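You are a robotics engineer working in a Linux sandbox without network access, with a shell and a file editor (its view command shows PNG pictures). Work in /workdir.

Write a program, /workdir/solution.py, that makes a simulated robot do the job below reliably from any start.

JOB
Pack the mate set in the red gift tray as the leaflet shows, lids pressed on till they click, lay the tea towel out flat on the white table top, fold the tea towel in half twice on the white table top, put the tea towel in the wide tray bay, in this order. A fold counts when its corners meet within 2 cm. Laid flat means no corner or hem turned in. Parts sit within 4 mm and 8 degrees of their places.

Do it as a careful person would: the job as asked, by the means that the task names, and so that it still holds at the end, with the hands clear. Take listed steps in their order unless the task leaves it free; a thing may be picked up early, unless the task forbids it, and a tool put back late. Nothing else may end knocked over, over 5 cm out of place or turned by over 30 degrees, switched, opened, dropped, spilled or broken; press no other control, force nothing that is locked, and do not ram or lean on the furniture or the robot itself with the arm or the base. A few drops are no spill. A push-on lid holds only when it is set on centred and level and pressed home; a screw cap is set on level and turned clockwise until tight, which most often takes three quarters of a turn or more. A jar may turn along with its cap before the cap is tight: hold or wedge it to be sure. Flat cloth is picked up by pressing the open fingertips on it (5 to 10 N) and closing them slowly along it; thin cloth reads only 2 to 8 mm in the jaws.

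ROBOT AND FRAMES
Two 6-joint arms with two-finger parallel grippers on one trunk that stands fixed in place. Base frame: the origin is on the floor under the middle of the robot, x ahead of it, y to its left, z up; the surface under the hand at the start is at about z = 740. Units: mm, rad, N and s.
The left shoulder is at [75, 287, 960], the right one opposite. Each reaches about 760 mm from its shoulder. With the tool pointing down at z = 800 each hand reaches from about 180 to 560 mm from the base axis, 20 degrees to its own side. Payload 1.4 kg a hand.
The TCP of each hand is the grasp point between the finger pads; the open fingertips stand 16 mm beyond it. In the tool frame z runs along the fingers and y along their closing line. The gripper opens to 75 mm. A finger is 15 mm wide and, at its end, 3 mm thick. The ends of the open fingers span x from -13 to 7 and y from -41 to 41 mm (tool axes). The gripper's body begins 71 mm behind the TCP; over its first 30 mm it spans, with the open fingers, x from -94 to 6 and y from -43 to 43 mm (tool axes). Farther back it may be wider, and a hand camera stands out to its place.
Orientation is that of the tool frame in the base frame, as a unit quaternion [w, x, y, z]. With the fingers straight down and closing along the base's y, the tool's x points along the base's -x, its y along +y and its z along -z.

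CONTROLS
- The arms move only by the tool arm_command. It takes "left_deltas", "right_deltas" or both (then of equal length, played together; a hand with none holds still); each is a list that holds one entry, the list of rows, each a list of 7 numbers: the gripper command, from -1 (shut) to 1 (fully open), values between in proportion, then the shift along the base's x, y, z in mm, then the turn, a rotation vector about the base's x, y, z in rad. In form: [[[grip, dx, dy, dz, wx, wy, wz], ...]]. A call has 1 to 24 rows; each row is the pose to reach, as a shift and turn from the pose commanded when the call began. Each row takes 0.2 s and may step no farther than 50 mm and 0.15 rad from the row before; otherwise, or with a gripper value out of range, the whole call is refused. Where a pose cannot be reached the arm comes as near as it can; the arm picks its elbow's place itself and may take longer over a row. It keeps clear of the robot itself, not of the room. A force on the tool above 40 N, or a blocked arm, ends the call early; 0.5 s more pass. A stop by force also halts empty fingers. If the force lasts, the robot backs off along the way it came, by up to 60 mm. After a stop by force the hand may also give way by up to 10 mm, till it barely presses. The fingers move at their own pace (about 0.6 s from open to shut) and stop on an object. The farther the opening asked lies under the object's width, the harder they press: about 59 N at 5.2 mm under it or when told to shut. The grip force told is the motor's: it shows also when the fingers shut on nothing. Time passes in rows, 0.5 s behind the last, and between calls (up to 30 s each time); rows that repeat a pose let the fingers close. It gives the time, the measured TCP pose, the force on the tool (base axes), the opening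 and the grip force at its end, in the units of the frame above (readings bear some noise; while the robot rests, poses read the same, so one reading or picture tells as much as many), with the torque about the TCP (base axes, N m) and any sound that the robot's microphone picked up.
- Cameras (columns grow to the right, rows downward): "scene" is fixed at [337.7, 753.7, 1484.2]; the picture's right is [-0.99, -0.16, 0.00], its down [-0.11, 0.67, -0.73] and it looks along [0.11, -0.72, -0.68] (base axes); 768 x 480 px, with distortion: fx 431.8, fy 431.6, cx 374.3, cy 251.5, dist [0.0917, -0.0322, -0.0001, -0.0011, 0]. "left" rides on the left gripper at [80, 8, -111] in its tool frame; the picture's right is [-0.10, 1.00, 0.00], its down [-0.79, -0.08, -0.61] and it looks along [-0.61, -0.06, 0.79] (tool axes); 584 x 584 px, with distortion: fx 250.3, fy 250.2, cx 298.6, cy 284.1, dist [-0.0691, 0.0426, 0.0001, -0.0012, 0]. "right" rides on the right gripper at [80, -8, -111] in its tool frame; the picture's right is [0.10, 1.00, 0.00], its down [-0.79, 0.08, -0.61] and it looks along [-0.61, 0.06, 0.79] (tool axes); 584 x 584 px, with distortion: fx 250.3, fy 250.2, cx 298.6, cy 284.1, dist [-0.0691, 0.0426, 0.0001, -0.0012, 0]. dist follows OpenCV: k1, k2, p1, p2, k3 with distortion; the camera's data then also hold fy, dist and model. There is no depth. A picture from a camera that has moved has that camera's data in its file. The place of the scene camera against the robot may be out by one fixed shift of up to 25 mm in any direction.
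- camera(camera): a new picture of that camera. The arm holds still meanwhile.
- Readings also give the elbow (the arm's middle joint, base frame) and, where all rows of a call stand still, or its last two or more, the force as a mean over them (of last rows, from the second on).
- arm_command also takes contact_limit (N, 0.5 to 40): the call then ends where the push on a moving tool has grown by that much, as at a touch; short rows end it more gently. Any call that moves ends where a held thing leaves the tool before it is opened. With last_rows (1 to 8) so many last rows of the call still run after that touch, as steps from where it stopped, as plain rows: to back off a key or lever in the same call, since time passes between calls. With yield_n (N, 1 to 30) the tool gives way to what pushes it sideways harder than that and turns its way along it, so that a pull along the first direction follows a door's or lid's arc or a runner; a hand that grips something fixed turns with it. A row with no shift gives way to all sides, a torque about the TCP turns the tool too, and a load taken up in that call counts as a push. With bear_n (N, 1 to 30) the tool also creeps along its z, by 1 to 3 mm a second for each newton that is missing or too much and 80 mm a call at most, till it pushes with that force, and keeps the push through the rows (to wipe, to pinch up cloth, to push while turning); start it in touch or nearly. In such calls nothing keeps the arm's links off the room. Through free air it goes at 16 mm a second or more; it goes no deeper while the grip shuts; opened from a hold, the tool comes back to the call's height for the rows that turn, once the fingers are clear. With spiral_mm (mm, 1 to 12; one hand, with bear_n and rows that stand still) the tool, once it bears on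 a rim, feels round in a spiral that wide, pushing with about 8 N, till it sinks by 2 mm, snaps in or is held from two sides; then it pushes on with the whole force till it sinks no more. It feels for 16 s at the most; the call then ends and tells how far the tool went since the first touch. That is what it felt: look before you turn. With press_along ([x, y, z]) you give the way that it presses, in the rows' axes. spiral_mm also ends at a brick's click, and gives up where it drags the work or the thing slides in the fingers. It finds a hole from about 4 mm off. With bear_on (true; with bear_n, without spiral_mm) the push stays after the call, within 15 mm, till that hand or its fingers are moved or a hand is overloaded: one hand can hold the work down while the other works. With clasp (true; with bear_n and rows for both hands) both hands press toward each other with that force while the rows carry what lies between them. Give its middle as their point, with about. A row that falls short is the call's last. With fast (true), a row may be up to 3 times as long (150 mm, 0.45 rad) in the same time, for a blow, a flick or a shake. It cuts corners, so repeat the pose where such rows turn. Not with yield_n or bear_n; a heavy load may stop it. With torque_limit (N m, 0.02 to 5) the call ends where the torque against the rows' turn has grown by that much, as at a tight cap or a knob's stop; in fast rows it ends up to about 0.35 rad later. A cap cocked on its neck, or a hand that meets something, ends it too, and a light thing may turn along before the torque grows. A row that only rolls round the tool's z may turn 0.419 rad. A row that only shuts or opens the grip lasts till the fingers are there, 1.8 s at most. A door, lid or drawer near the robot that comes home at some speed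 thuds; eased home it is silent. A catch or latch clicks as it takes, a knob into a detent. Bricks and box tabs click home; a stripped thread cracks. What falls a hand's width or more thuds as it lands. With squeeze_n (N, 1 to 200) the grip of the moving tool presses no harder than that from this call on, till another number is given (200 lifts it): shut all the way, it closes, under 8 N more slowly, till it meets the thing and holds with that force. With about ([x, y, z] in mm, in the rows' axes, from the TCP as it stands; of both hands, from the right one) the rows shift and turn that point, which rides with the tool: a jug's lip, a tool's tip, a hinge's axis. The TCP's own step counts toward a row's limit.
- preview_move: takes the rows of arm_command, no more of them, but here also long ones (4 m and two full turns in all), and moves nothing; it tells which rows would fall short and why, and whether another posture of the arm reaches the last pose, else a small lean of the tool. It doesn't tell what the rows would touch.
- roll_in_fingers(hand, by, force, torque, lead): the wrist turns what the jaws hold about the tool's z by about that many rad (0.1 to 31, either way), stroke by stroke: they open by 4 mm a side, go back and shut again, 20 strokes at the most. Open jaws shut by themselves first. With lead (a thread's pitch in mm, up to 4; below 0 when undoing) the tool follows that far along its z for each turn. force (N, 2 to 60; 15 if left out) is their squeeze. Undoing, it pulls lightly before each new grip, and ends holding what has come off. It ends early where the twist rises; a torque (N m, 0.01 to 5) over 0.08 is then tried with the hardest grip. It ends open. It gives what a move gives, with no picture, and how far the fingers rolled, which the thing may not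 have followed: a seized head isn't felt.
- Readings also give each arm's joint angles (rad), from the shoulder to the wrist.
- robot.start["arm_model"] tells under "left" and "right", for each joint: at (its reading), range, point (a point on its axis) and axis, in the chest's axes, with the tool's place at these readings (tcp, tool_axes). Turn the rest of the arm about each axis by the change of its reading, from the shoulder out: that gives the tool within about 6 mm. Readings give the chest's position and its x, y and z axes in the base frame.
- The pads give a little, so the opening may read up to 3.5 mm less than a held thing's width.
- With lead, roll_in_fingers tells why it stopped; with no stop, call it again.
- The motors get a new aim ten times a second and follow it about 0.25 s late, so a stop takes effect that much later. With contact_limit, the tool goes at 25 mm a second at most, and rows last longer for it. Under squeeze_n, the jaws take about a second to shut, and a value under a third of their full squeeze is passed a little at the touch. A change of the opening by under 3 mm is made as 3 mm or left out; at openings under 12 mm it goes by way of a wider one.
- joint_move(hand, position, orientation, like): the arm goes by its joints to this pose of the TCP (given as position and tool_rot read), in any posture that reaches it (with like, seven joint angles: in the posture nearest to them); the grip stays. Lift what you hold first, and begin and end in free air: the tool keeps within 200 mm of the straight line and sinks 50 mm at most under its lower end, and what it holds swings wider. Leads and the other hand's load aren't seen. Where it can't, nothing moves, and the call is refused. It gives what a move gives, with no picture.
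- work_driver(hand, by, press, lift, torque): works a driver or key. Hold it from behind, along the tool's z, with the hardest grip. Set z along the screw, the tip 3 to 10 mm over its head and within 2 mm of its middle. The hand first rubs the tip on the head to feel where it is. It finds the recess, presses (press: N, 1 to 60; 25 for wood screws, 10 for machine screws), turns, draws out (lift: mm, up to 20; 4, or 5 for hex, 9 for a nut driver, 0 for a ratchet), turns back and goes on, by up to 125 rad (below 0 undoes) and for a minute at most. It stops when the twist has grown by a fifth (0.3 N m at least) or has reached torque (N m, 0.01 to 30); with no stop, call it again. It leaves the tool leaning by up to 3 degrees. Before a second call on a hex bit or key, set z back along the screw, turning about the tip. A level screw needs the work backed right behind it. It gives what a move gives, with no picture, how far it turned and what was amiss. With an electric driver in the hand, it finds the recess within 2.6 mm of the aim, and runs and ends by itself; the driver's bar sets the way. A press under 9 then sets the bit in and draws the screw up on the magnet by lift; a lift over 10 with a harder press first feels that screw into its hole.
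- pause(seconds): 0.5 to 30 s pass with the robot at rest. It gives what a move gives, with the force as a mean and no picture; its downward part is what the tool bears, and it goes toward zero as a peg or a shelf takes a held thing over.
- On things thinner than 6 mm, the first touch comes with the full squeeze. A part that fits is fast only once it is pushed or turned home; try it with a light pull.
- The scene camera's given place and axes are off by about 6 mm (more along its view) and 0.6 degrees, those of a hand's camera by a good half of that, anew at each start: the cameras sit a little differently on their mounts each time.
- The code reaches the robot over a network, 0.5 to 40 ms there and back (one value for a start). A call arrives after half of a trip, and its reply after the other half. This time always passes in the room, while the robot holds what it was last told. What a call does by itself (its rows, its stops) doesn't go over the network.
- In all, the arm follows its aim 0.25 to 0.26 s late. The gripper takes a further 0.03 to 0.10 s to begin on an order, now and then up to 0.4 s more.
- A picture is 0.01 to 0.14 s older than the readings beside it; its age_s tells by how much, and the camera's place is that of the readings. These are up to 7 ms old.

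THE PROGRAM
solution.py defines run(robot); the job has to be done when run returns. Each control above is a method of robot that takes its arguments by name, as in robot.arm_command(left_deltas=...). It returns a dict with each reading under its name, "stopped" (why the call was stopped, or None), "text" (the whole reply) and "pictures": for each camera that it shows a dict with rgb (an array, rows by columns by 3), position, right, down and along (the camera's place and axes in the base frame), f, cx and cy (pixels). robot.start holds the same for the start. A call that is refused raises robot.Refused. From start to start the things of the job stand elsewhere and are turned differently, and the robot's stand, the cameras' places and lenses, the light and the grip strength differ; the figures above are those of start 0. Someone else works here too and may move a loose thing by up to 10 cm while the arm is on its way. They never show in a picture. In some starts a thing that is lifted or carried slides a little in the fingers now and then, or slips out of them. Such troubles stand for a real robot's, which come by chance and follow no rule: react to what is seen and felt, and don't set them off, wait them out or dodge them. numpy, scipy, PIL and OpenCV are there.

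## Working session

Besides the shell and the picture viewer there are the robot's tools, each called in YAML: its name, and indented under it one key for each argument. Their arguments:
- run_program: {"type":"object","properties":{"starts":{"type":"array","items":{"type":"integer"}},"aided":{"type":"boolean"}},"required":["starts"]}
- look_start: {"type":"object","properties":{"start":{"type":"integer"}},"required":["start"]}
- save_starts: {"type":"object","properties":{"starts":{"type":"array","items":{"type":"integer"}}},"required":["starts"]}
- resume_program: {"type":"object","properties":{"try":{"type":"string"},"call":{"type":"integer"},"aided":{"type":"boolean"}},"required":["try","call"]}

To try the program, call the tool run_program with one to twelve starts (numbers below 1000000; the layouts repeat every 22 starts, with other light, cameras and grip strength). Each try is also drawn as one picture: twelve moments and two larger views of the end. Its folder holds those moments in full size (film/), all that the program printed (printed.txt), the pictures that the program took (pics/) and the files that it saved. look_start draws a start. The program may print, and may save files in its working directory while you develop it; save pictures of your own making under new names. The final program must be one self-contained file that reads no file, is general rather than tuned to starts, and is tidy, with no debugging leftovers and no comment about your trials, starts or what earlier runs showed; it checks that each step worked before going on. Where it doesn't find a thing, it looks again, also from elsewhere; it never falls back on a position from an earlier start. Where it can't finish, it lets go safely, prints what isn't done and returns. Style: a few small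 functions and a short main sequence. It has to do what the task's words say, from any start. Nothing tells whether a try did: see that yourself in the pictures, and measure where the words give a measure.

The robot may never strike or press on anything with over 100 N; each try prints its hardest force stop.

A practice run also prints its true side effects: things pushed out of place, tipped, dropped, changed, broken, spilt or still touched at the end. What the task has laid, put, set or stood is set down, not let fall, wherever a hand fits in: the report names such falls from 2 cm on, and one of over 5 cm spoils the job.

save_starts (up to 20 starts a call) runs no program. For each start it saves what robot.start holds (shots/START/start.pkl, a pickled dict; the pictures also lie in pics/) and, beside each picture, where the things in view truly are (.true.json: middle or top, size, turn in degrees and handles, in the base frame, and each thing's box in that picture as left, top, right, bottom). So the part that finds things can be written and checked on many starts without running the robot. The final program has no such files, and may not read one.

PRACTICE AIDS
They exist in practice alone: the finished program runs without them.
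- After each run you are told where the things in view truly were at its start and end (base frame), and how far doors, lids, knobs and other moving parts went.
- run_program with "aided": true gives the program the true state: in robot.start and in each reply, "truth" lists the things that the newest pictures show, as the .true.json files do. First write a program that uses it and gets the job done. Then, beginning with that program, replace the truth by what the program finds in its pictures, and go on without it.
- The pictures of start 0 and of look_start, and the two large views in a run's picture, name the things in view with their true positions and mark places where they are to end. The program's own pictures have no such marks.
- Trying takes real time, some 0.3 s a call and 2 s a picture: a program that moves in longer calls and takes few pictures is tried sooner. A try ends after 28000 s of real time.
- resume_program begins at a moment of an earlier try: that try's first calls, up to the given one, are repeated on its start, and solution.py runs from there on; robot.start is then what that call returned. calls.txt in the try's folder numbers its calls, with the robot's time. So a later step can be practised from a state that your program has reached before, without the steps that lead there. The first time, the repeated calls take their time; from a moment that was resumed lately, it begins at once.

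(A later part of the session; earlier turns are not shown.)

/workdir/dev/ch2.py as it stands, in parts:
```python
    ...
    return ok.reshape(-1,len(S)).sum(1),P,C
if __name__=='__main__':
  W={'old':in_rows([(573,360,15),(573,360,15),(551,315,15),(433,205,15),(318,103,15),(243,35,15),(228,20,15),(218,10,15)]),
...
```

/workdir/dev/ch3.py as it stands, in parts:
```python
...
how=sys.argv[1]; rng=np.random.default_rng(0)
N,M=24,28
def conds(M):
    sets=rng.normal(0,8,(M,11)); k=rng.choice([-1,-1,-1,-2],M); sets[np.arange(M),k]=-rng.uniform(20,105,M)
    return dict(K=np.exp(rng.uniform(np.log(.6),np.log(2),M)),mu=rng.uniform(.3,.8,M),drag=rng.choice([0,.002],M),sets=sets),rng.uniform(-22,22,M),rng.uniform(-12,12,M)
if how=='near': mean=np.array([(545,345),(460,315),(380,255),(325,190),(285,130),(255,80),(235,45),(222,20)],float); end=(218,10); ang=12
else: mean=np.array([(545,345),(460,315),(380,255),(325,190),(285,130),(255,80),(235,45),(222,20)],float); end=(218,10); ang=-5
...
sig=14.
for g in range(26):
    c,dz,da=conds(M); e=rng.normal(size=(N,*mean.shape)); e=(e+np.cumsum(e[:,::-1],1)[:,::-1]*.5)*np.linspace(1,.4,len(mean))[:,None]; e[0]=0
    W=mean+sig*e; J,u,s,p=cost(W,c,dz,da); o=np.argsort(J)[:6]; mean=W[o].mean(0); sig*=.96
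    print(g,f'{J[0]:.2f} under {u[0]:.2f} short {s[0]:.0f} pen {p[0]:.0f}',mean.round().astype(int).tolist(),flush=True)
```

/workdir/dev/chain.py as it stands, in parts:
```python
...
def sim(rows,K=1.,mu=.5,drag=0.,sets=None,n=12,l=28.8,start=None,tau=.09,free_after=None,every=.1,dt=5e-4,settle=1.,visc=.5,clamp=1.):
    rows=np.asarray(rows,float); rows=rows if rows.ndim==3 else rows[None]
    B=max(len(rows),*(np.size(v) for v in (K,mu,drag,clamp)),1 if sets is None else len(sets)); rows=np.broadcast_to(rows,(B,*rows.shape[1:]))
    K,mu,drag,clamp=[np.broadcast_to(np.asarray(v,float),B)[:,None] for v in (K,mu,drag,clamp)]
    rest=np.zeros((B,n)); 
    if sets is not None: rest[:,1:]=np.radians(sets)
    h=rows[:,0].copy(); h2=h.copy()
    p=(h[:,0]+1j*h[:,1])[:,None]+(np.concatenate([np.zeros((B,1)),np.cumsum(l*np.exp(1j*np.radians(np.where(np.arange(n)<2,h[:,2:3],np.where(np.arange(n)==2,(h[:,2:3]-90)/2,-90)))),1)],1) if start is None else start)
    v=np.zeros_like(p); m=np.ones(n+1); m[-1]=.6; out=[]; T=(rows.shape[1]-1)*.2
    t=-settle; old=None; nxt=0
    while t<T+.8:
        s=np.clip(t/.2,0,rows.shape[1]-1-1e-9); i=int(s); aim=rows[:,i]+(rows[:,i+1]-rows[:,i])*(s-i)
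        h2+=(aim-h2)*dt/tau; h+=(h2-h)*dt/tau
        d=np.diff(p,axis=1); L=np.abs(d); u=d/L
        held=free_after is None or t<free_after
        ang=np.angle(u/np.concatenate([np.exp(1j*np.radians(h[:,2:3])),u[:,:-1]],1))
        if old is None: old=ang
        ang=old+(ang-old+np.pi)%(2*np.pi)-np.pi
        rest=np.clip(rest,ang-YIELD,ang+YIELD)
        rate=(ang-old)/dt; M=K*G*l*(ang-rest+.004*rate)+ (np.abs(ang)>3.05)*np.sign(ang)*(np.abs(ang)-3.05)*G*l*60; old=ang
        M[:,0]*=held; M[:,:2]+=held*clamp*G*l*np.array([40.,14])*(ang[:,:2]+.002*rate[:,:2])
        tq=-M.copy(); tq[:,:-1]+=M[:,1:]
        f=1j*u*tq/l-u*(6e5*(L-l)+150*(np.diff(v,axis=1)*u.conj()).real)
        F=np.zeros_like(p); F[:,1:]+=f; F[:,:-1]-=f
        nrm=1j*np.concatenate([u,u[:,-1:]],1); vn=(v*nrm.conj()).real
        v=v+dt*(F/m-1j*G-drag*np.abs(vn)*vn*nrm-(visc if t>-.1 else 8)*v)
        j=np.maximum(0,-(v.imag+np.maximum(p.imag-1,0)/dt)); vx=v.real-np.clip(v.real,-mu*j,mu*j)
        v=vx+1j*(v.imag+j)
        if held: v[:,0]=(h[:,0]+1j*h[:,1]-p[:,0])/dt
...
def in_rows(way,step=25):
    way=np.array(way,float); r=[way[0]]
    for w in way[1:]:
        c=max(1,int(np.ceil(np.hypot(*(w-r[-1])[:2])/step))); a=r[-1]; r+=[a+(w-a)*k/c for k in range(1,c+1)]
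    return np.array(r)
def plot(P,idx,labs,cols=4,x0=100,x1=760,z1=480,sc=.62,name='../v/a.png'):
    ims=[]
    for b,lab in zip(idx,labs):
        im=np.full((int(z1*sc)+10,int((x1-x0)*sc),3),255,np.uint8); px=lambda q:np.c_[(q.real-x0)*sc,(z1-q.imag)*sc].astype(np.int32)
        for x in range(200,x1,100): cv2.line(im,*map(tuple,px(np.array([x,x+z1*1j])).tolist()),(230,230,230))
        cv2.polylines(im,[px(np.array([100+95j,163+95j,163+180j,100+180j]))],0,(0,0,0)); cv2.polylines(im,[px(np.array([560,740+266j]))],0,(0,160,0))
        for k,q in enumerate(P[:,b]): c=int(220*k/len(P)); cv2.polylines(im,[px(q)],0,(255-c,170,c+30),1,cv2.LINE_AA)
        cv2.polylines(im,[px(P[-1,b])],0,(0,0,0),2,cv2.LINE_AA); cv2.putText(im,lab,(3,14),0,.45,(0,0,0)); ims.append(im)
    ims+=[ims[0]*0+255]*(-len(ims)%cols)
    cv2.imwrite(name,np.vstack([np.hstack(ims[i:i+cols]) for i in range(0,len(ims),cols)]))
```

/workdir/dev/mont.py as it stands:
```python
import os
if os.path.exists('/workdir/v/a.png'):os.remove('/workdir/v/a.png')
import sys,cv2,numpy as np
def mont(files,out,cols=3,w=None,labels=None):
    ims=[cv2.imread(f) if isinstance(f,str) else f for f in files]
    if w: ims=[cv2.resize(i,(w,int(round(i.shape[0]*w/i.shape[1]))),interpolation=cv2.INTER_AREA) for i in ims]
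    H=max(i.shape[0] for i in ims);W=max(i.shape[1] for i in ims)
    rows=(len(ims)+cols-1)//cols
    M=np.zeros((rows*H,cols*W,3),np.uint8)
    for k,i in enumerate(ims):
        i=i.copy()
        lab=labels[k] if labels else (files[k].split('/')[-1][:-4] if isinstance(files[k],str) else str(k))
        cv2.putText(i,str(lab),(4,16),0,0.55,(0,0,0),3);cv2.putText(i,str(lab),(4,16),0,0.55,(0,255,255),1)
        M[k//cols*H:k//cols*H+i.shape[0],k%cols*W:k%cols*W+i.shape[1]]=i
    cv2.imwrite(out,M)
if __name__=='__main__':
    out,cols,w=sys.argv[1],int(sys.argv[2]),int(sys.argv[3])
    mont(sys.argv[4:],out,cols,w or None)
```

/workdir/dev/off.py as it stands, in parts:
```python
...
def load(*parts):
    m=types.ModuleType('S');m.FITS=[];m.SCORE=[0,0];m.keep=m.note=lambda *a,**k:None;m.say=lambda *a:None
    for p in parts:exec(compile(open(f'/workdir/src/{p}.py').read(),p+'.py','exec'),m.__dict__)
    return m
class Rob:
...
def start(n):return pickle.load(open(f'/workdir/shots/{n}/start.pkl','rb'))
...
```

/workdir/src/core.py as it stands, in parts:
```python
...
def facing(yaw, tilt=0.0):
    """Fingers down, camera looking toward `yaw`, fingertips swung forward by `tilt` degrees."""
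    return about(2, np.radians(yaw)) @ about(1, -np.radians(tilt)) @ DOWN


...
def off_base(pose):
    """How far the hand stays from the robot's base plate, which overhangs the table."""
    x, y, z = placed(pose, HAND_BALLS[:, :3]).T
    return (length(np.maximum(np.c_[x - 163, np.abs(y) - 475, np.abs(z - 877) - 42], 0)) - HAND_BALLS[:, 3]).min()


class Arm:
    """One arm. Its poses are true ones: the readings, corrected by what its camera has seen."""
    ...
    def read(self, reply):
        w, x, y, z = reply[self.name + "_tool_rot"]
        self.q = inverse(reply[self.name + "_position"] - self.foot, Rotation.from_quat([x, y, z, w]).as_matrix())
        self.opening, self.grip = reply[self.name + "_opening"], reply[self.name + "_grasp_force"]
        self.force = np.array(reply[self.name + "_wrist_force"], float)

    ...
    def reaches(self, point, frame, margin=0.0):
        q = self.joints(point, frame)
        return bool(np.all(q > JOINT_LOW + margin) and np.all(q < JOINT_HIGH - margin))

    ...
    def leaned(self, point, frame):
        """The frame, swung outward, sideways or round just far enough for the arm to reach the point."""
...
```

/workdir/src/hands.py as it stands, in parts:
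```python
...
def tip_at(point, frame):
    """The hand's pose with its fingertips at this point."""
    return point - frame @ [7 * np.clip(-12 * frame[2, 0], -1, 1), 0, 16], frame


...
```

```bash
cd /workdir/dev && python3 - <<'EOF'
s=open('chain.py').read()
s=s.replace("K,mu,drag,clamp=[np.broadcast_to(np.asarray(v,float),B)[:,None] for v in (K,mu,drag,clamp)]","K,mu,drag,clamp,tau,visc=[np.broadcast_to(np.asarray(v,float),B)[:,None] for v in (K,mu,drag,clamp,tau,visc)]")
open('chain.py','w').write(s)
s=open('ch3.py').read()
s=s.replace("sets=sets),rng.uniform(-22,22,M)","sets=sets,tau=rng.uniform(.04,.12,M),visc=rng.choice([.1,.5,1.5],M)),rng.uniform(-28,28,M)").replace("mu=rng.uniform(.3,.8,M)","mu=rng.uniform(.22,.9,M)").replace("-rng.uniform(20,105,M)","-rng.uniform(40,125,M)")
s=s.replace("if how=='near': mean=np.array([(545,345),(460,315),(380,255),(325,190),(285,130),(255,80),(235,45),(222,20)],float)","if how=='near': mean=np.array([(518,400),(452,323),(405,220),(347,171),(305,135),(265,86),(245,45),(230,20)],float)").replace("sig=14.","sig=10.").replace("N,M=24,28","N,M=20,40").replace("range(26)","range(18)")
open('ch3.py','w').write(s)
EOF
timeout 500 python3 ch3.py near | tail -18
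```

```text
0 0.05 under 0.03 short 2 pen 1 [[522, 402], [455, 329], [411, 230], [349, 172], [309, 134], [267, 86], [246, 42], [231, 20]]
1 0.06 under 0.03 short 2 pen 1 [[524, 397], [457, 324], [409, 229], [350, 166], [310, 136], [265, 89], [244, 38], [232, 21]]
2 0.09 under 0.05 short 3 pen 1 [[527, 397], [456, 325], [409, 228], [346, 159], [307, 131], [263, 85], [240, 38], [231, 20]]
3 0.09 under 0.05 short 2 pen 2 [[524, 403], [457, 329], [413, 229], [351, 165], [301, 132], [257, 85], [240, 41], [226, 20]]
4 0.05 under 0.03 short 2 pen 2 [[526, 404], [457, 335], [409, 234], [354, 167], [297, 132], [253, 85], [241, 41], [225, 19]]
5 0.02 under 0.00 short 1 pen 2 [[524, 405], [453, 328], [401, 231], [349, 168], [292, 132], [251, 85], [237, 39], [221, 19]]
6 0.05 under 0.00 short 4 pen 1 [[528, 398], [448, 326], [405, 224], [349, 162], [291, 133], [252, 82], [236, 36], [219, 19]]
7 0.03 under 0.00 short 2 pen 2 [[527, 400], [448, 332], [409, 226], [351, 165], [294, 133], [252, 80], [237, 37], [221, 21]]
8 0.04 under 0.00 short 3 pen 1 [[528, 404], [445, 331], [410, 224], [351, 167], [297, 137], [249, 79], [239, 36], [221, 21]]
9 0.07 under 0.03 short 3 pen 2 [[527, 400], [444, 320], [413, 216], [345, 160], [296, 126], [248, 74], [241, 35], [222, 21]]
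10 0.06 under 0.03 short 2 pen 2 [[532, 400], [447, 320], [416, 217], [353, 168], [300, 129], [250, 73], [242, 34], [221, 20]]
11 0.04 under 0.00 short 1 pen 5 [[527, 398], [444, 324], [413, 219], [350, 168], [299, 133], [251, 74], [243, 33], [222, 20]]
12 0.06 under 0.03 short 2 pen 2 [[528, 394], [440, 321], [409, 216], [352, 167], [296, 134], [252, 72], [243, 29], [221, 18]]
13 0.02 under 0.00 short 0 pen 3 [[528, 395], [437, 323], [412, 218], [353, 170], [295, 134], [250, 71], [242, 31], [221, 19]]
14 0.08 under 0.03 short 4 pen 2 [[523, 389], [440, 324], [417, 219], [355, 165], [298, 134], [250, 67], [244, 31], [221, 20]]
15 0.05 under 0.03 short 2 pen 0 [[518, 386], [442, 321], [415, 218], [352, 161], [297, 133], [251, 67], [244, 31], [221, 19]]
16 0.05 under 0.03 short 1 pen 1 [[525, 390], [440, 323], [415, 215], [356, 162], [293, 135], [250, 66], [245, 32], [221, 18]]
17 0.05 under 0.03 short 2 pen 1 [[528, 393], [440, 328], [414, 217], [356, 162], [296, 135], [250, 66], [246, 31], [221, 17]]
```

```bash
cd /workdir/dev && cat off.py | head -50; cat dry3.py | head -40
```

```text
"""offline harness: load src parts, rebuild Views from logs"""
import sys,pickle,cv2,glob,types,numpy as np
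from mont import mont
np.set_printoptions(precision=1,suppress=True,linewidth=200)
def load(*parts):
    m=types.ModuleType('S');m.FITS=[];m.SCORE=[0,0];m.keep=m.note=lambda *a,**k:None;m.say=lambda *a:None
    for p in parts:exec(compile(open(f'/workdir/src/{p}.py').read(),p+'.py','exec'),m.__dict__)
    return m
class Rob:
    def __init__(s,start):s.start=start;s.pic=None
    def camera(s,camera):return dict(pictures={camera:s.pic})
def start(n):return pickle.load(open(f'/workdir/shots/{n}/start.pkl','rb'))
def view(S,arm,pic):
    arm.robot.pic=pic;return S.View(arm)
def log(run):
    L=pickle.load(open(glob.glob(f'/workdir/runs/{run}')[0]+'/log.pkl','rb'))
    for e in L:
        if e['pic']['rgb'].ndim<3:e['pic']['rgb']=cv2.imdecode(e['pic']['rgb'],1)
    return L
def replay(S,e):
    arm=S.Arm.__new__(S.Arm);arm.__dict__.update(e['arm']);arm.robot=Rob(None);v=view(S,arm,e['pic']);v.raw=e['pic']['rgb'];return v
def canvas(v,sc=2,gamma=.75):
    im=getattr(v,'raw',v.rgb*190);im=(np.clip(im/255.,0,1)**gamma*255).astype(np.uint8)
    return cv2.resize(im[...,::-1],None,fx=sc,fy=sc,interpolation=cv2.INTER_CUBIC)
def dots(im,uv,sc=2,col=(0,255,255),r=1):
    for u in (np.reshape(uv,(-1,2))+.5)*sc-.5:
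        if abs(u).max()<5000:cv2.circle(im,(int(u[0]*16),int(u[1]*16)),int(16*r),col,-1,cv2.LINE_AA,4)
    return im
def drawfit(S,v,pose,sc=2,im=None,k=-1):
    im=canvas(v,sc) if im is None else im;found,hit=S.FITS[k];i=0
    for w,P,px,n in found:
        h=hit[i:i+len(P)];i+=len(P)
        if w is v:uv=v.project(S.placed(pose,P));dots(im,uv[h],sc,(0,255,0));dots(im,uv[~h],sc,(255,0,255))
    return im
def crop(im,uv,r,sc=2):
    u,w=(np.array(uv)*sc).astype(int);r=int(r*sc);return cv2.getRectSubPix(im,(2*r,2*r),(float(u),float(w)))
def th(e,n):return next((t for t in e['truth'] or [] if t['name']==n),None)
from fake import *
G['BENCH'].append(b)
for grip in ('flat','push'):
    G['V'].update(plan=(),beside=4,pull=440,lays=2,cheat=True,grip=grip,v=80);G['TAG'][0]='T'
    R.towel=(at([208,-70],742),about(2,np.pi/2)@about(0,np.pi));R.size=(460,345)
    four=G['spread'](b);print([f[0] for f in four],R.t)
    old=G['stretch']
    def stretch(*a):
        r=old(*a);R.towel=(at([300,-78],742),about(2,np.pi/2)@about(0,np.pi));R.size=(460,172);return r
    G['stretch']=stretch
    t=G['first_fold'](b,four);print([f[0] for f in t],R.t);G['stretch']=old
    c=G['second_fold'](b,t);print(c[0],R.t);G['lay_in_bay'](b,c);print(R.t,R.calls)
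```

```bash
cd /workdir/dev && cat fake.py; cat > ln.py <<'EOF'
from off import *
S=load('core','vision','tray','towel','hands'); r=Rob(start(4)); A={n:S.Arm(r,n) for n in('left','right')}
def tilt(f): return round(np.degrees(np.arctan2(f[0,2],-f[2,2])))
for n,ys in(('right',(-25,20,72)),('left',(370,420,470))):
  for y in ys:
    a=A[n]; print(n,y,'near',[tilt(a.leaned(S.tip_at(np.array([x,y,740.+z]),S.facing(0))[0],S.facing(0))) for x,z in((525,398),(446,326),(410,222),(351,166),(297,132),(252,75),(240,35))],
      'back',[next((t for t in range(-45,60,3) if a.reaches(*S.tip_at(np.array([x,y,740.+z]),S.facing(0,t)),.04) and S.off_base(S.tip_at(np.array([x,y,740.+z]),S.facing(0,t)))>0),None) for x,z in((215,398),(294,326),(330,222),(390,166),(420,140),(360,100),(320,30))])
EOF
python3 ln.py
```

```text
"""a crude stand-in robot for dry runs of the towel code"""
import sys,pickle,numpy as np,cv2,os
from scipy.spatial.transform import Rotation as Ro
os.chdir('/tmp')
G={};exec(compile(open('/workdir/solution.py').read(),'solution.py','exec'),G)
at,toward,about=G['at'],G['toward'],G['about']
class Fake:
    class Refused(Exception):pass
    def __init__(s):
        s.start=pickle.load(open('/workdir/shots/0/start.pkl','rb'));s.st={k:v for k,v in s.start.items()};s.t=0;s.calls=0
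        s.mount={n:G['joined'](G['undone'](s.pose(n)),G['camera_pose'](s.start['pictures'][n])) for n in('left','right')}
        s.towel=(at([208,-70],742),about(2,np.pi/2)@about(0,np.pi));s.size=(460,345);s.rays={}
    def pose(s,n):
        w,x,y,z=s.st[n+'_tool_rot'];return np.array(s.st[n+'_position'],float),Ro.from_quat([x,y,z,w]).as_matrix()
    def reply(s):
        s.calls+=1;c=[G['placed'](s.towel,p).tolist() for p in([0,0,0],[460,0,0],[460,345,0],[0,345,0])]
        return dict(s.st,time_s=s.t,stopped=None,text='',truth=[dict(name='tea towel',own_corners=c,lies_open=1,top_z=745),dict(name='red gift tray',centre=[360,-390,757])])
    def arm_command(s,**k):
        for n in('left','right'):
            if n+'_deltas' in k:
                rows=np.array(k[n+'_deltas'][0]);assert 1<=len(rows)<=24 and np.isfinite(rows).all()
                p,f=s.pose(n);r=rows[-1];x,y,z,w=Ro.from_matrix(G['turn'](r[4:])@f).as_quat()
                s.st[n+'_position']=p+r[1:4];s.st[n+'_tool_rot']=[w,x,y,z];s.st[n+'_opening']=max(2,(r[0]+1)*37.5);s.st[n+'_grasp_force']=50*(r[0]<-.9)
        s.t+=.5+.2*len(rows);return s.reply()
    def camera(s,camera):
        P=dict(s.start['pictures'][camera])
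        if camera!='scene':
            p,f=G['joined'](s.pose(camera),s.mount[camera]);P.update(position=p,right=f[:,0],down=f[:,1],along=f[:,2])
            if camera not in s.rays:
                uv=np.stack(np.meshgrid(np.arange(584.),np.arange(584.)),-1).reshape(-1,1,2)
                s.rays[camera]=np.c_[cv2.undistortPoints(uv,np.array([[P['f'],0,P['cx']],[0,P['fy'],P['cy']],[0,0,1]]),np.array(P['dist'],float))[:,0],np.ones(len(uv))]
            d=s.rays[camera]@f.T;g=p+d*(742-p[2])/np.minimum(d[:,2:],-.01);x,y,_=G['placed'](G['undone'](s.towel),g).T
            on=(x>0)&(x<s.size[0])&(y>0)&(y<s.size[1]);e=np.minimum(x,460-x)
            gr=((e>18.6)&(e<34.6))|((e>46)&(e<53))|((e>80)&((((x-101.5+32.125)%64.25-32.125)/8.2)**2+(((y-48+41.5)%83-41.5)/15.8)**2<1))
            im=np.full((len(g),3),185,np.uint8);im[on]=200;im[on&gr]=(50,120,70);P['rgb']=im.reshape(584,584,3)
        return dict(s.reply(),pictures={camera:P})
R=Fake();G['ROBOT'].append(R) if 'ROBOT' in G else 0
class B:pass
b=B();b.left,b.right=G['Arm'](R,'left'),G['Arm'](R,'right');b.tray=np.array([360.,-390,740]),np.eye(3);b.tray_edge=-178;b.right_edge=-70;b.d=np.zeros(3)
right -25 near [50, 25, 7, 0, 0, 0, -15] back [None, 33, 6, 3, 3, -12, -27]
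right 20 near [55, 29, 11, 0, 0, 0, -15] back [None, 39, 12, 9, 9, -9, -24]
right 72 near [57, 33, 15, 4, 0, 0, -14] back [None, 48, 21, 18, 21, 3, -15]
left 370 near [45, 24, 0, 0, 0, 0, -14] back [None, 21, -3, -9, -9, -24, -39]
left 420 near [47, 23, 3, 0, 0, 0, -15] back [None, 24, -3, -9, -9, -21, -36]
left 470 near [46, 22, 3, 0, 0, 0, -13] back [None, 24, 0, -6, -6, -21, -36]
```

```bash
cd /workdir/dev && sed -i 's/np.array(\[40.,14\])/np.array([40.,1.5])/; s/np.where(np.arange(n)<2,h\[:,2:3\],np.where(np.arange(n)==2,(h\[:,2:3\]-90)\/2,-90))/np.where(np.arange(n)<1,h[:,2:3],np.where(np.arange(n)==1,(h[:,2:3]-90)\/2,-90))/' chain.py && cat > ch4.py <<'EOF'
"""optimise a lay with the wrist lean: ch4.py near|far|U ; the chain's x runs from the grip into the cloth"""
from chain import *
import sys,pickle,os
from scipy.interpolate import RegularGridInterpolator as RG
if not os.path.exists('lean.pkl'):
    from off import *
    S=load('core','vision','tray','towel','hands'); a=S.Arm(Rob(start(4)),'right'); xs,zs=np.arange(200,601,25.),np.arange(0,451,25.)
    def tilt(x,z):
        try:f=a.leaned(S.tip_at(np.array([x,-10,740+z]),S.facing(0))[0],S.facing(0)); return np.degrees(np.arctan2(f[0,2],-f[2,2]))
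        except Exception: return 70
    pickle.dump((xs,zs,np.array([[tilt(x,z) for z in zs] for x in xs])),open('lean.pkl','wb'))
xs,zs,T=pickle.load(open('lean.pkl','rb')); lean=RG((xs,zs),np.maximum(T,0),bounds_error=False,fill_value=None)
def rows(w,how):
    a=lean(w)
    if how=='far': return np.concatenate([763-w[...,:1],w[...,1:],(16-np.maximum(a,16))[...,None]],-1)
    return np.concatenate([w,a[...,None]],-1)
def conds(M,rng,how):
    sets=rng.normal(0,8,(M,11)); k=rng.choice([-1,-1,-1,-2],M); sets[np.arange(M),k]=rng.uniform(20,90,M) if how=='U' else -rng.uniform(40,125,M)
    return dict(K=np.exp(rng.uniform(np.log(.6),np.log(2),M)),mu=rng.uniform(.25,.9,M),drag=rng.choice([0,.002],M),sets=sets,tau=rng.uniform(.04,.12,M),visc=rng.choice([.1,.5,1.5],M),clamp=rng.uniform(.5,3,M)),rng.uniform(-20,30,M),rng.uniform(-12,12,M)
def cost(W,how,c,dz,da,show=False):
    r=np.repeat(rows(W,how),len(dz),0); n=len(W); f=np.clip(r[...,1]/300,0,1); r[...,1]+=np.tile(dz,n)[:,None]*f; r[...,2]+=np.tile(da,n)[:,None]*f
    P,rest=sim(r,**{k:np.tile(v,(n,1)) if v.ndim==2 else np.tile(v,n) for k,v in c.items()},settle=.7,every=.1)
    f=P[-1]
    if how=='U':
        under=(np.diff(f.real,axis=1)[:,-3:]>0).any(1); short=np.abs(f[:,-1].real-280); pen=np.maximum(0,178-P.real.min((0,2)))
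    else:
        under=(np.diff(f.real,axis=1)[:,-3:]<0).any(1); short=np.maximum(0,330-(f[:,-1].real-f[:,0].real))
        pen=np.maximum(0,(P.real-(570 if how=='near' else 585)-(.65*P.imag if how=='near' else 0)).max((0,2)))
    J=under+np.minimum(short,90)/(200 if how=='U' else 80)+(pen/45)**2
    step=np.maximum(0,np.hypot(*np.moveaxis(np.diff(W,axis=1),2,0))-115).sum(1)+np.maximum(0,np.abs(np.diff(lean(W),axis=1))-20).sum(1)
    if show: plot(P,range(12),[f"K{c['K'][i]:.1f} mu{c['mu'][i]:.2f} tip {f[i,-1].real:.0f} set {rest[i,1:4].round()}" for i in range(12)],name=f'../v/{how}.png')
    return J.reshape(n,-1).mean(1)+step/30+np.maximum(0,W[:,0,1]-370)/300,under.reshape(n,-1).mean(1),short.reshape(n,-1).mean(1),pen.reshape(n,-1).mean(1)
if __name__=='__main__':
  how=sys.argv[1]; rng=np.random.default_rng(0); N,M=20,36
  near=np.array([(520,370),(446,310),(405,220),(351,166),(297,132),(252,75),(240,35),(222,19),(218,10)],float)
  mean={'near':near,'far':np.c_[763-near[:,0],near[:,1]+near[:,1]/15],'U':np.array([(215,370),(290,310),(335,225),(385,180),(415,160),(430,150)],float)}[how]; sig=12.
  for g in range(22):
    c,dz,da=conds(M,rng,how); e=rng.normal(size=(N,*mean.shape)); e=(e+np.cumsum(e[:,::-1],1)[:,::-1]*.5)*np.linspace(1,.3,len(mean))[:,None]; e[0]=0; e[:,-1]=0
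    W=mean+sig*e; W[...,0]=np.maximum(W[...,0],205); J,u,s,p=cost(W,how,c,dz,da,g==21); o=np.argsort(J)[:5]; mean=W[o].mean(0); sig*=.96
    print(g,f'{J[0]:.2f} under {u[0]:.2f} short {s[0]:.0f} pen {p[0]:.0f}',mean.round().astype(int).tolist(),flush=True)
EOF
python3 -c "import ch4;print(ch4.T.round()[::2,::2].astype(int))"; (python3 ch4.py near > /tmp/near.txt 2>&1; python3 ch4.py U > /tmp/U.txt 2>&1) & python3 ch4.py far > /tmp/far.txt 2>&1; wait; for f in near far U; do head -1 /tmp/$f.txt; tail -4 /tmp/$f.txt; done
```

```text
[[-31 -22 -18   0   0   1   5   9  14  21]
 [-10  -8   0   0   0   2   7  14  20  26]
 [  0   0   0   0   0   4  10  16  22  30]
 [  0   0   0   0   2   6  13  20  27  35]
 [  0   0   0   0   5  12  16  24  32  43]
 [  0   2   5   7  12  17  25  30  39  51]
 [ 10  10  13  15  20  26  31  40  49  59]
 [ 18  18  21  24  29  35  41  47  56  66]
 [ 30  30  33  36  38  44  50  57  66  76]]
0 0.11 under 0.03 short 7 pen 0 [[530, 366], [456, 318], [411, 234], [367, 167], [303, 145], [259, 82], [249, 39], [226, 22], [218, 10]]
18 0.01 under 0.00 short 1 pen 2 [[543, 340], [455, 310], [417, 223], [392, 155], [303, 137], [250, 80], [242, 39], [225, 15], [218, 10]]
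19 0.10 under 0.06 short 3 pen 3 [[542, 343], [451, 310], [412, 222], [388, 160], [301, 139], [250, 81], [239, 41], [223, 15], [218, 10]]
20 0.02 under 0.00 short 1 pen 2 [[543, 344], [457, 312], [412, 223], [388, 160], [300, 139], [248, 79], [237, 42], [225, 17], [218, 10]]
21 0.10 under 0.06 short 3 pen 2 [[545, 345], [461, 313], [419, 220], [393, 163], [302, 139], [247, 78], [239, 42], [224, 18], [218, 10]]
0 0.22 under 0.00 short 11 pen 0 [[234, 385], [317, 324], [358, 227], [413, 178], [465, 138], [513, 76], [527, 36], [543, 17], [545, 11]]
18 0.02 under 0.00 short 1 pen 3 [[223, 347], [316, 315], [357, 222], [395, 161], [450, 114], [509, 50], [529, 22], [533, -1], [545, 11]]
19 0.11 under 0.06 short 4 pen 1 [[222, 352], [320, 318], [359, 222], [390, 160], [453, 115], [506, 49], [526, 22], [532, 1], [545, 11]]
20 0.08 under 0.03 short 4 pen 1 [[224, 361], [316, 326], [355, 226], [385, 161], [450, 118], [505, 47], [524, 25], [531, 3], [545, 11]]
21 0.13 under 0.06 short 6 pen 1 [[224, 357], [319, 319], [358, 222], [386, 160], [452, 116], [506, 47], [523, 25], [532, 1], [545, 11]]
0 0.16 under 0.08 short 16 pen 0 [[207, 362], [288, 314], [331, 223], [387, 181], [411, 158], [430, 150]]
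18 0.10 under 0.03 short 14 pen 0 [[207, 351], [290, 322], [305, 243], [376, 206], [409, 172], [430, 150]]
19 0.17 under 0.11 short 13 pen 0 [[207, 351], [293, 327], [303, 249], [377, 209], [411, 174], [430, 150]]
20 0.14 under 0.06 short 17 pen 0 [[207, 352], [292, 326], [303, 250], [377, 212], [412, 173], [430, 150]]
21 0.10 under 0.03 short 15 pen 0 [[206, 341], [288, 326], [301, 243], [379, 207], [411, 170], [430, 150]]
```

```bash
cd /workdir/dev && cat > ch5.py <<'EOF'
from ch4 import *
rng=np.random.default_rng(1)
W={'near':[(535,352),(452,312),(412,223),(372,163),(302,135),(250,78),(238,40),(224,17),(218,10)],
'far':[(226,360),(316,320),(355,225),(392,163),(455,120),(508,60),(525,30),(538,15),(545,11)],
'U':[(207,352),(290,324),(312,240),(377,205),(410,172),(430,150)]}
for how,w in W.items():
    c=conds(120,rng,how); print(how,np.round(cost(np.array([w],float),how,*c,show=True),2).ravel())
# the whole first fold
c,dz,da=conds(12,rng,'U'); c['sets']*=.3
w=np.vstack([W['U'],in_rows([(430,150),(430,150),(430,150),(430,150),(390,125),(350,95),(315,55),(298,25),(293,12)],15)])
r=np.repeat(rows(w[None],'U'),12,0); r[...,1]+=dz[:,None]*np.clip(r[...,1]/300,0,1)
P,rest=sim(r,**c,every=.3); f=P[-1]
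plot(P,range(12),[f"K{c['K'][i]:.1f} mu{c['mu'][i]:.2f} tip {f[i,-1].real:.0f} set {rest[i,1:8].round()}" for i in range(12)],x0=150,x1=560,z1=400,sc=1)
a,b=cv2.imread('../v/a.png'),cv2.imread('../v/near.png'); cv2.imwrite('../v/a.png',np.vstack([a[:820],cv2.resize(b[:307],(a.shape[1],307))]))
EOF
python3 ch5.py
```

```text
near [0.08 0.02 4.15 0.71]
far [0.08 0.02 4.13 0.64]
U [ 0.1   0.02 14.14  0.  ]
```

View /workdir/v/a.png

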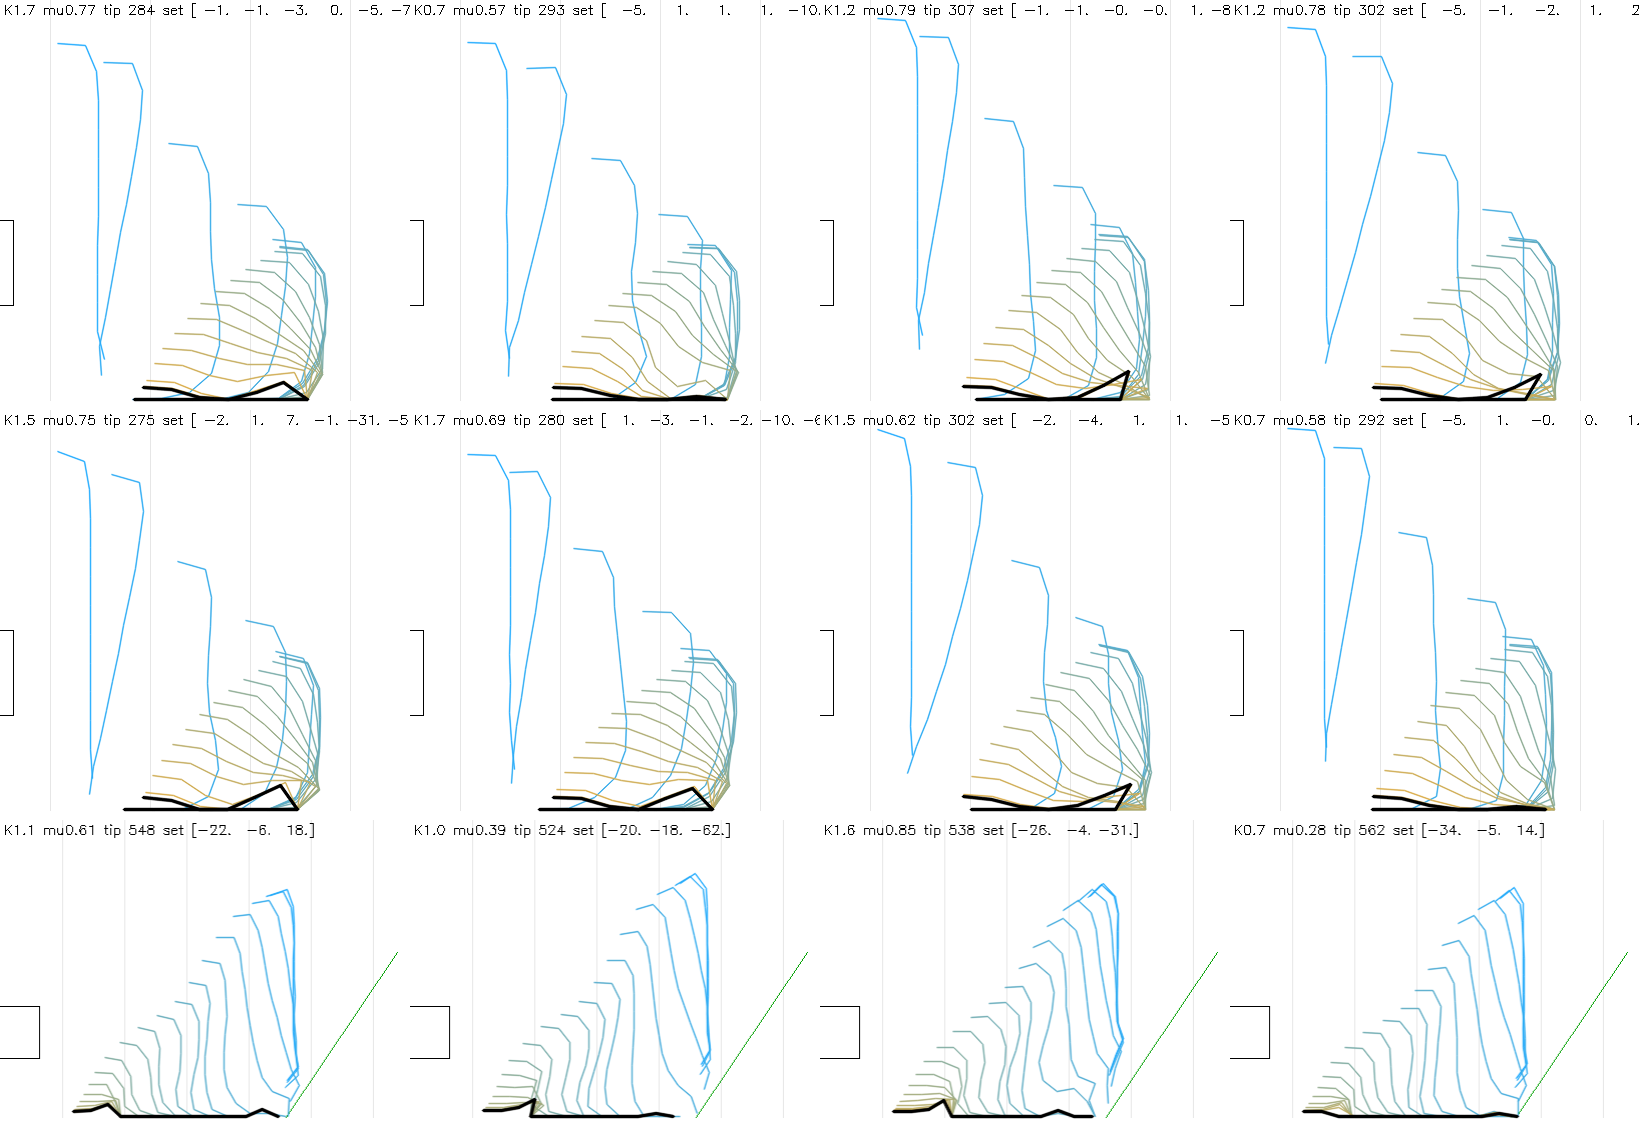

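```bash
cd /workdir/dev && python3 - <<'EOF'
s=open('ch4.py').read()
s=s.replace("short=np.maximum(0,330-(f[:,-1].real-f[:,0].real))","short=np.maximum(0,250-(f[:,9].real-f[:,0].real))*2.5")
s=s.replace("near=np.array([(520,370),(446,310),(405,220),(351,166),(297,132),(252,75),(240,35),(222,19),(218,10)],float)","near=np.array([(538,352),(455,312),(420,223),(392,175),(350,145),(310,115),(280,85),(255,55),(238,35),(226,19),(218,10)],float)").replace("range(22)","range(26)").replace("g==21","g==25").replace("sig=12.","sig=9.")
open('ch4.py','w').write(s)
EOF
(python3 ch4.py near > /tmp/near.txt 2>&1) & python3 ch4.py far > /tmp/far.txt 2>&1; wait; for f in near far; do head -1 /tmp/$f.txt; tail -4 /tmp/$f.txt; done
```

```text
0 0.09 under 0.00 short 7 pen 1 [[544, 344], [463, 309], [424, 219], [399, 174], [354, 145], [313, 115], [280, 86], [258, 50], [238, 36], [226, 20], [218, 10]]
22 0.10 under 0.00 short 7 pen 3 [[548, 334], [454, 315], [436, 209], [423, 161], [357, 144], [306, 112], [281, 95], [254, 63], [241, 41], [218, 20], [218, 10]]
23 0.10 under 0.06 short 0 pen 7 [[551, 337], [453, 318], [436, 210], [425, 161], [356, 147], [305, 109], [282, 95], [254, 62], [241, 41], [218, 20], [218, 10]]
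24 0.08 under 0.00 short 3 pen 8 [[547, 335], [450, 312], [434, 210], [427, 162], [356, 145], [304, 109], [283, 97], [254, 62], [240, 41], [219, 20], [218, 10]]
25 0.11 under 0.06 short 1 pen 7 [[548, 340], [451, 317], [434, 211], [426, 159], [357, 144], [306, 108], [283, 97], [256, 63], [241, 41], [218, 20], [218, 10]]
0 0.21 under 0.00 short 15 pen 0 [[217, 372], [299, 322], [327, 233], [368, 179], [407, 153], [453, 118], [487, 90], [507, 62], [527, 42], [538, 26], [545, 11]]
22 0.08 under 0.00 short 5 pen 4 [[220, 362], [311, 323], [314, 221], [387, 181], [429, 145], [462, 95], [499, 82], [511, 55], [528, 46], [539, 27], [545, 11]]
23 0.08 under 0.06 short 1 pen 3 [[220, 365], [316, 323], [317, 222], [389, 180], [430, 146], [461, 95], [501, 81], [510, 55], [527, 47], [539, 29], [545, 11]]
24 0.07 under 0.00 short 5 pen 3 [[218, 362], [315, 319], [317, 221], [388, 178], [431, 143], [463, 93], [501, 81], [511, 54], [526, 46], [540, 28], [545, 11]]
25 0.09 under 0.06 short 1 pen 6 [[218, 364], [317, 322], [318, 219], [389, 179], [430, 142], [465, 94], [501, 81], [511, 55], [527, 45], [540, 28], [545, 11]]
```

```bash
cd /workdir/dev && python3 - <<'EOF'
from ch4 import *
rng=np.random.default_rng(1)
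d=np.array((326,232,218,180,128,86,55,35,20,5,0.));z=(350,318,215,170,143,105,85,58,40,21,10)
for how,w in {'near':np.c_[218+d,z],'far':np.c_[545-d,z]}.items():
    c=conds(150,rng,how); print(how,np.round(cost(w[None],how,*c),2).ravel())
EOF
for s in 55 77 11; do awk '/T near/{f=1} f' ../runs/037_start$s/log.txt | grep -vE "^dots|>>" | head -24 | cut -c1-150; echo; done; python3 h3.py 6 0.6 037_start55:@'T near' 037_start77:@'T near' 037_start11:@'T near'
```

```text
near [0.07 0.01 4.16 2.93]
far [0.09 0.05 1.34 5.31]
PIC 34 right T near [[559, 446, 741], [573, -28, 743], [218, -41, 742], [211, 426, 742]] 0.99 749.0
  t224.8 r677 l n10 [309.5 417.8 840.4] e [-1.  -0.9  3.7] [ 0.1 -0.4  0.3] F [-3.8 -1.2 -0.7] op 74.7  
PIC 35 left T near [[559, 446, 741], [573, -28, 743], [218, -41, 742], [211, 426, 742]] 0.99 749.0
take_end right True [220.9  -6.9 742. ] 0 3 42
take_end left True [209.2 407.3 742. ] 0 2 42
  t226.4 r679 r n5 [271.8  17.7 777.5] e [ 1.4  0.9 -2.1] [ 0.  -0.1 -0.1] F [0.7 0.9 0.6] op 13.2  
  t226.4 r679 l n5 [263.3 387.3 777.4] e [-1.6  0.6 -0.2] [-0.2  0.4 -0.2] F [-0.7  0.9  1.1] op 13.2  
  t229.6 r689 r n13 [221.   -6.9 759.5] e [ 1.9 -2.2 -0.6] [ 0.1 -0.6  0.4] F [-2.2  0.   7.9] op 42.4  
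  t229.6 r689 l n13 [210.5 407.3 759.4] e [ 3.5 -1.   1. ] [ 0.1 -0.2  0.2] F [-1.2 -1.   9.1] op 42.0  
floor [1.4, 3.0]
  t232.9 r702 r n14 [219.9  14.1 758.9] e [  2.9 -11.1  -0.2] [-2.2 -0.8  0.8] F [-0.3 -2.9  9.5] op 2.8  
  t232.9 r702 l n14 [211.3 386.3 760.4] e [ 1.7  5.  -0.3] [ 1.1  0.1 -0.7] F [0.5 3.6 7.6] op 0.9  
  t234.4 r708 r n5 [219.9  14.1 770.9] e [ 0.3 -2.  -1.9] [-0.3  0.3 -0.1] F [ 2.   0.6 -1.1] op 2.6  stopped in row 5 (left hand): the held thing lef
  t234.4 r708 l n5 [211.3 386.3 772.4] e [-2.3  0.6 -3.7] [ 0.7  0.6 -0.5] F [ 0.3  1.4 -1.7] op 0.2  stopped in row 5 (left hand): the held thing lef
held [(2.6, 8.8), (0.2, 0.1)]
Traceback (most recent call last):
  File "solution.py", line 1225, in run
    main(robot)
    ~~~~^^^^^^^
  File "solution.py", line 1278, in main
    lay_in_bay(b, second_fold(b, first_fold(b, spread(b))))
                                 ~~~~~~~~~~^^^^^^^^^^^^^^
  File "solution.py", line 1072, in first_fold
    raise Trouble("the towel's corners could not be pinched")

PIC 26 right T near [[489, 451, 741], [561, -14, 743], [211, -31, 743], [201, 432, 741]] 0.93 759.0
  t164.4 r725 l n12 [519.3 441.4 875.6] e [ 4.8 -0.9  7.8] [ 0.1 -0.5  0.1] F [1.2 0.8 1.4] op 74.7  
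PIC 27 left T near [[489, 451, 741], [561, -14, 743], [211, -31, 743], [201, 432, 741]] 0.93 759.0
  t166.2 r730 r n6 [496.9  20.8 782.4] e [ 2.4 -0.4  2.9] [-0.1 -0.7 -0.1] F [1.3 1.  0. ] op 42.2  
  t166.2 r730 l n6 [469.8 427.6 781. ] e [-0.6 -2.1 -6.7] [-0.2  0.3 -0.3] F [1.9 0.  0.7] op 41.8  
  t167.2 r732 r n2 [496.9  20.8 782.4] e [-2.4 -1.1 -2.9] [-0.4  0.7  0.1] F [-5.4 -3.6 -1.1] op 42.2  
  t167.2 r732 l n2 [469.8 427.6 781. ] e [-4.7 -1.  -4.4] [-0.3  1.2  0.1] F [ 2.5  0.1 -1.9] op 41.8  
  t168.2 r733 r n2 [496.9  20.8 782.4] e [ 0.9  0.4 -1.4] [ 0.  -0.1 -0.2] F [-1.   0.  -1.2] op 42.2  
  t168.2 r733 l n2 [469.8 427.6 781. ] e [2.8 0.7 1.5] [ 0.2 -0.7 -0.1] F [-0.4 -0.6 -0.9] op 41.8  
  t169.9 r738 r n6 [496.9  20.8 759.4] e [-0.6 -0.  -0.9] [0.5 0.5 0.2] F [1.6 0.1 6. ] op 42.2  
  t169.9 r738 l n6 [469.8 427.6 758. ] e [-1.3  0.1 -0.8] [-0.  -0.2 -0. ] F [-2.5 -1.1  5.4] op 41.8  
floor [1.1, 1.2]
  t173.3 r754 r n14 [495.5  41.7 758.5] e [-2.1 -8.6 -0.3] [-0.9  1.1 -0.1] F [-3.3 -4.3  8.1] op 2.6  
  t173.3 r754 l n14 [471.9 406.7 757.2] e [-1.1 11.7 -0.1] [ 1.9 -0.1 -0.1] F [1.9 2.9 5.5] op 7.8  
  t174.8 r762 r n5 [495.5  41.7 770.5] e [ 1.5 -0.5  2.5] [ 0.2 -0.6  0.1] F [-0.6 -1.6 -1.4] op 2.6  
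  t174.8 r762 l n5 [471.9 406.7 769.2] e [-2.   2.  -0.2] [ 0.3  0.5 -0.1] F [-0.6 -0.5 -0.5] op 7.8  
held [(2.6, 8.4), (7.8, 26.0)]
  t176.2 r767 r n4 [497.1  41.2 759.4] e [-0.7  1.9  0.5] [0.5 0.1 0.2] F [-1.5 -1.9  4.6] op 2.6  
  t176.2 r767 l n4 [469.9 408.7 758. ] e [-0.4  0.  -0.7] [ 0.  -0.6  0.1] F [0.7 0.5 2.3] op 7.8  
  t177.9 r775 r n6 [498.3  15.1 759.6] e [-0.4  7.   1.8] [ 1.1 -0.   0.9] F [4.  4.8 1.1] op 56.2  
  t177.9 r775 l n6 [466.8 436.6 757.5] e [-0.6 -5.5  1.1] [-1.2  0.2  0.3] F [-3.2 -2.3  2.6] op 56.2  
  t179.3 r781 r n4 [497.9  22.2 761.4] e [ 8.3  4.7 11.7] [ 1.  -1.5 -0.1] F [-1.8 -1.  -0.5] op 56.2  
  t179.3 r781 l n4 [466.2 431.1 758.6] e [-0.3  0.5  2.8] [-0.1  0.1  0.1] F [-1.1 -1.5 -1.1] op 56.2  
  t180.6 r782 r n4 [506.1  26.8 773.1] e [1.6 0.8 0.9] [ 0.2 -0.3  0. ] F [-1.9 -1.3 -1. ] op 56.2  

PIC 26 right T near [[559, 434, 741], [509, -35, 741], [205, -27, 741], [208, 446, 741]] 0.97 758.0
  t159.8 r695 l n12 [527.1 421.1 876.6] e [-3.7  0.  -1. ] [-0.1  0.7  0.5] F [-4.  -0.7  0.3] op 74.9  
PIC 27 left T near [[559, 434, 741], [509, -35, 741], [205, -27, 741], [208, 446, 741]] 0.97 758.0
  t161.7 r699 r n6 [466.7   3.7 782.1] e [ 3.1 -0.3 -2.1] [ 0.  -0.4 -0. ] F [ 0.1  0.3 -0.2] op 42.0  
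  t161.7 r699 l n6 [475.2 414.3 781. ] e [ 1.9 -0.5  0.5] [-0.2 -0.5 -0.6] F [-0.6  0.   1.1] op 41.9  
  t163.4 r703 r n6 [466.7   3.7 759.1] e [-2.5  0.  -0.9] [-0.1  0.2 -0.3] F [-2.3 -2.5  5.5] op 42.0  
  t163.4 r703 l n6 [475.2 414.3 758. ] e [1.  1.4 0.4] [-0.  -0.  -0.2] F [-0.9  0.2  8.1] op 41.8  
floor [1.1, 2.4]
  t166.7 r718 r n14 [467.3  24.7 758.2] e [ -2.9 -10.7  -0.6] [-1.8  1.3 -0.2] F [-4.3 -5.3  8.3] op 2.6  
  t166.7 r718 l n14 [475.3 393.3 758.4] e [ 2.1 12.  -0.3] [ 2.  -0.4 -0.4] F [3.  2.4 5.9] op 1.8  
  t168.2 r724 r n5 [467.3  24.7 770.2] e [-3.  -3.8 -4.1] [-0.7  0.5 -0.3] F [ 0.  -0.6 -1.7] op 2.6  
  t168.2 r724 l n5 [475.3 393.3 770.4] e [-1.6  3.4 -3.6] [ 0.9  0.8 -0.2] F [ 0.6  0.1 -1.8] op 0.0  
held [(2.6, 8.4), (0.0, 44.4)]
  t169.6 r730 r n4 [464.2  20.9 759.1] e [-0.9  0.2 -0.2] [ 0.1 -0.  -0.1] F [-0.1 -1.5  2.6] op 2.6  
  t169.6 r730 l n4 [473.6 396.7 758. ] e [ 2.4  0.1 -0. ] [ 0.1 -0.5 -0.1] F [-1.5  0.4  5.2] op 0.0  
  t171.3 r739 r n6 [462.3  -6.9 759.2] e [ 0.1 10.7  0.4] [ 2.  -0.6  0.1] F [6.2 6.2 0.7] op 55.9  
  t171.3 r739 l n6 [476.1 424.7 758.5] e [ 0.2 -9.5  0.7] [-1.5  0.3 -0.4] F [-3.5 -3.2  3. ] op 56.3  
  t172.6 r744 r n4 [462.4   3.8 759.6] e [-0.6 -0.3  0.8] [ 0.   0.1 -0.1] F [ 2.3  2.6 -0.5] op 55.8  
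  t172.6 r744 l n4 [476.3 415.2 759.2] e [3.7 1.3 5.6] [ 0.1 -0.5 -0.3] F [-4.  -1.  -0.5] op 56.5  
  t174.0 r746 r n4 [461.8   3.5 760.5] e [ 0.1 -0.1 -0. ] [0. 0. 0.] F [ 2.5  1.8 -1. ] op 55.8  
  t174.0 r746 l n4 [480.  416.5 764.8] e [2.  1.1 1.3] [ 0.1 -0.2  0. ] F [-1.7 -0.9 -0.2] op 56.5  
  t176.1 r749 r n8 [461.9   3.4 890.5] e [-0.6 -0.9 -1.2] [-0.1  0.2  0.1] F [-5.1 -3.1 -1.3] op 55.8  
  t176.1 r749 l n8 [485.4 417.3 896.3] e [-0.9 -0.5 -6.6] [ 0.2  0.4 -0.2] F [ 0.1  0.  -2.1] op 56.5  
  t178.2 r752 r n8 [314.7  13.8 840.4] e [ 1.3 -2.   0.8] [-0.4 -0.1 -0.5] F [3.7 1.5 0.5] op 74.8  
```

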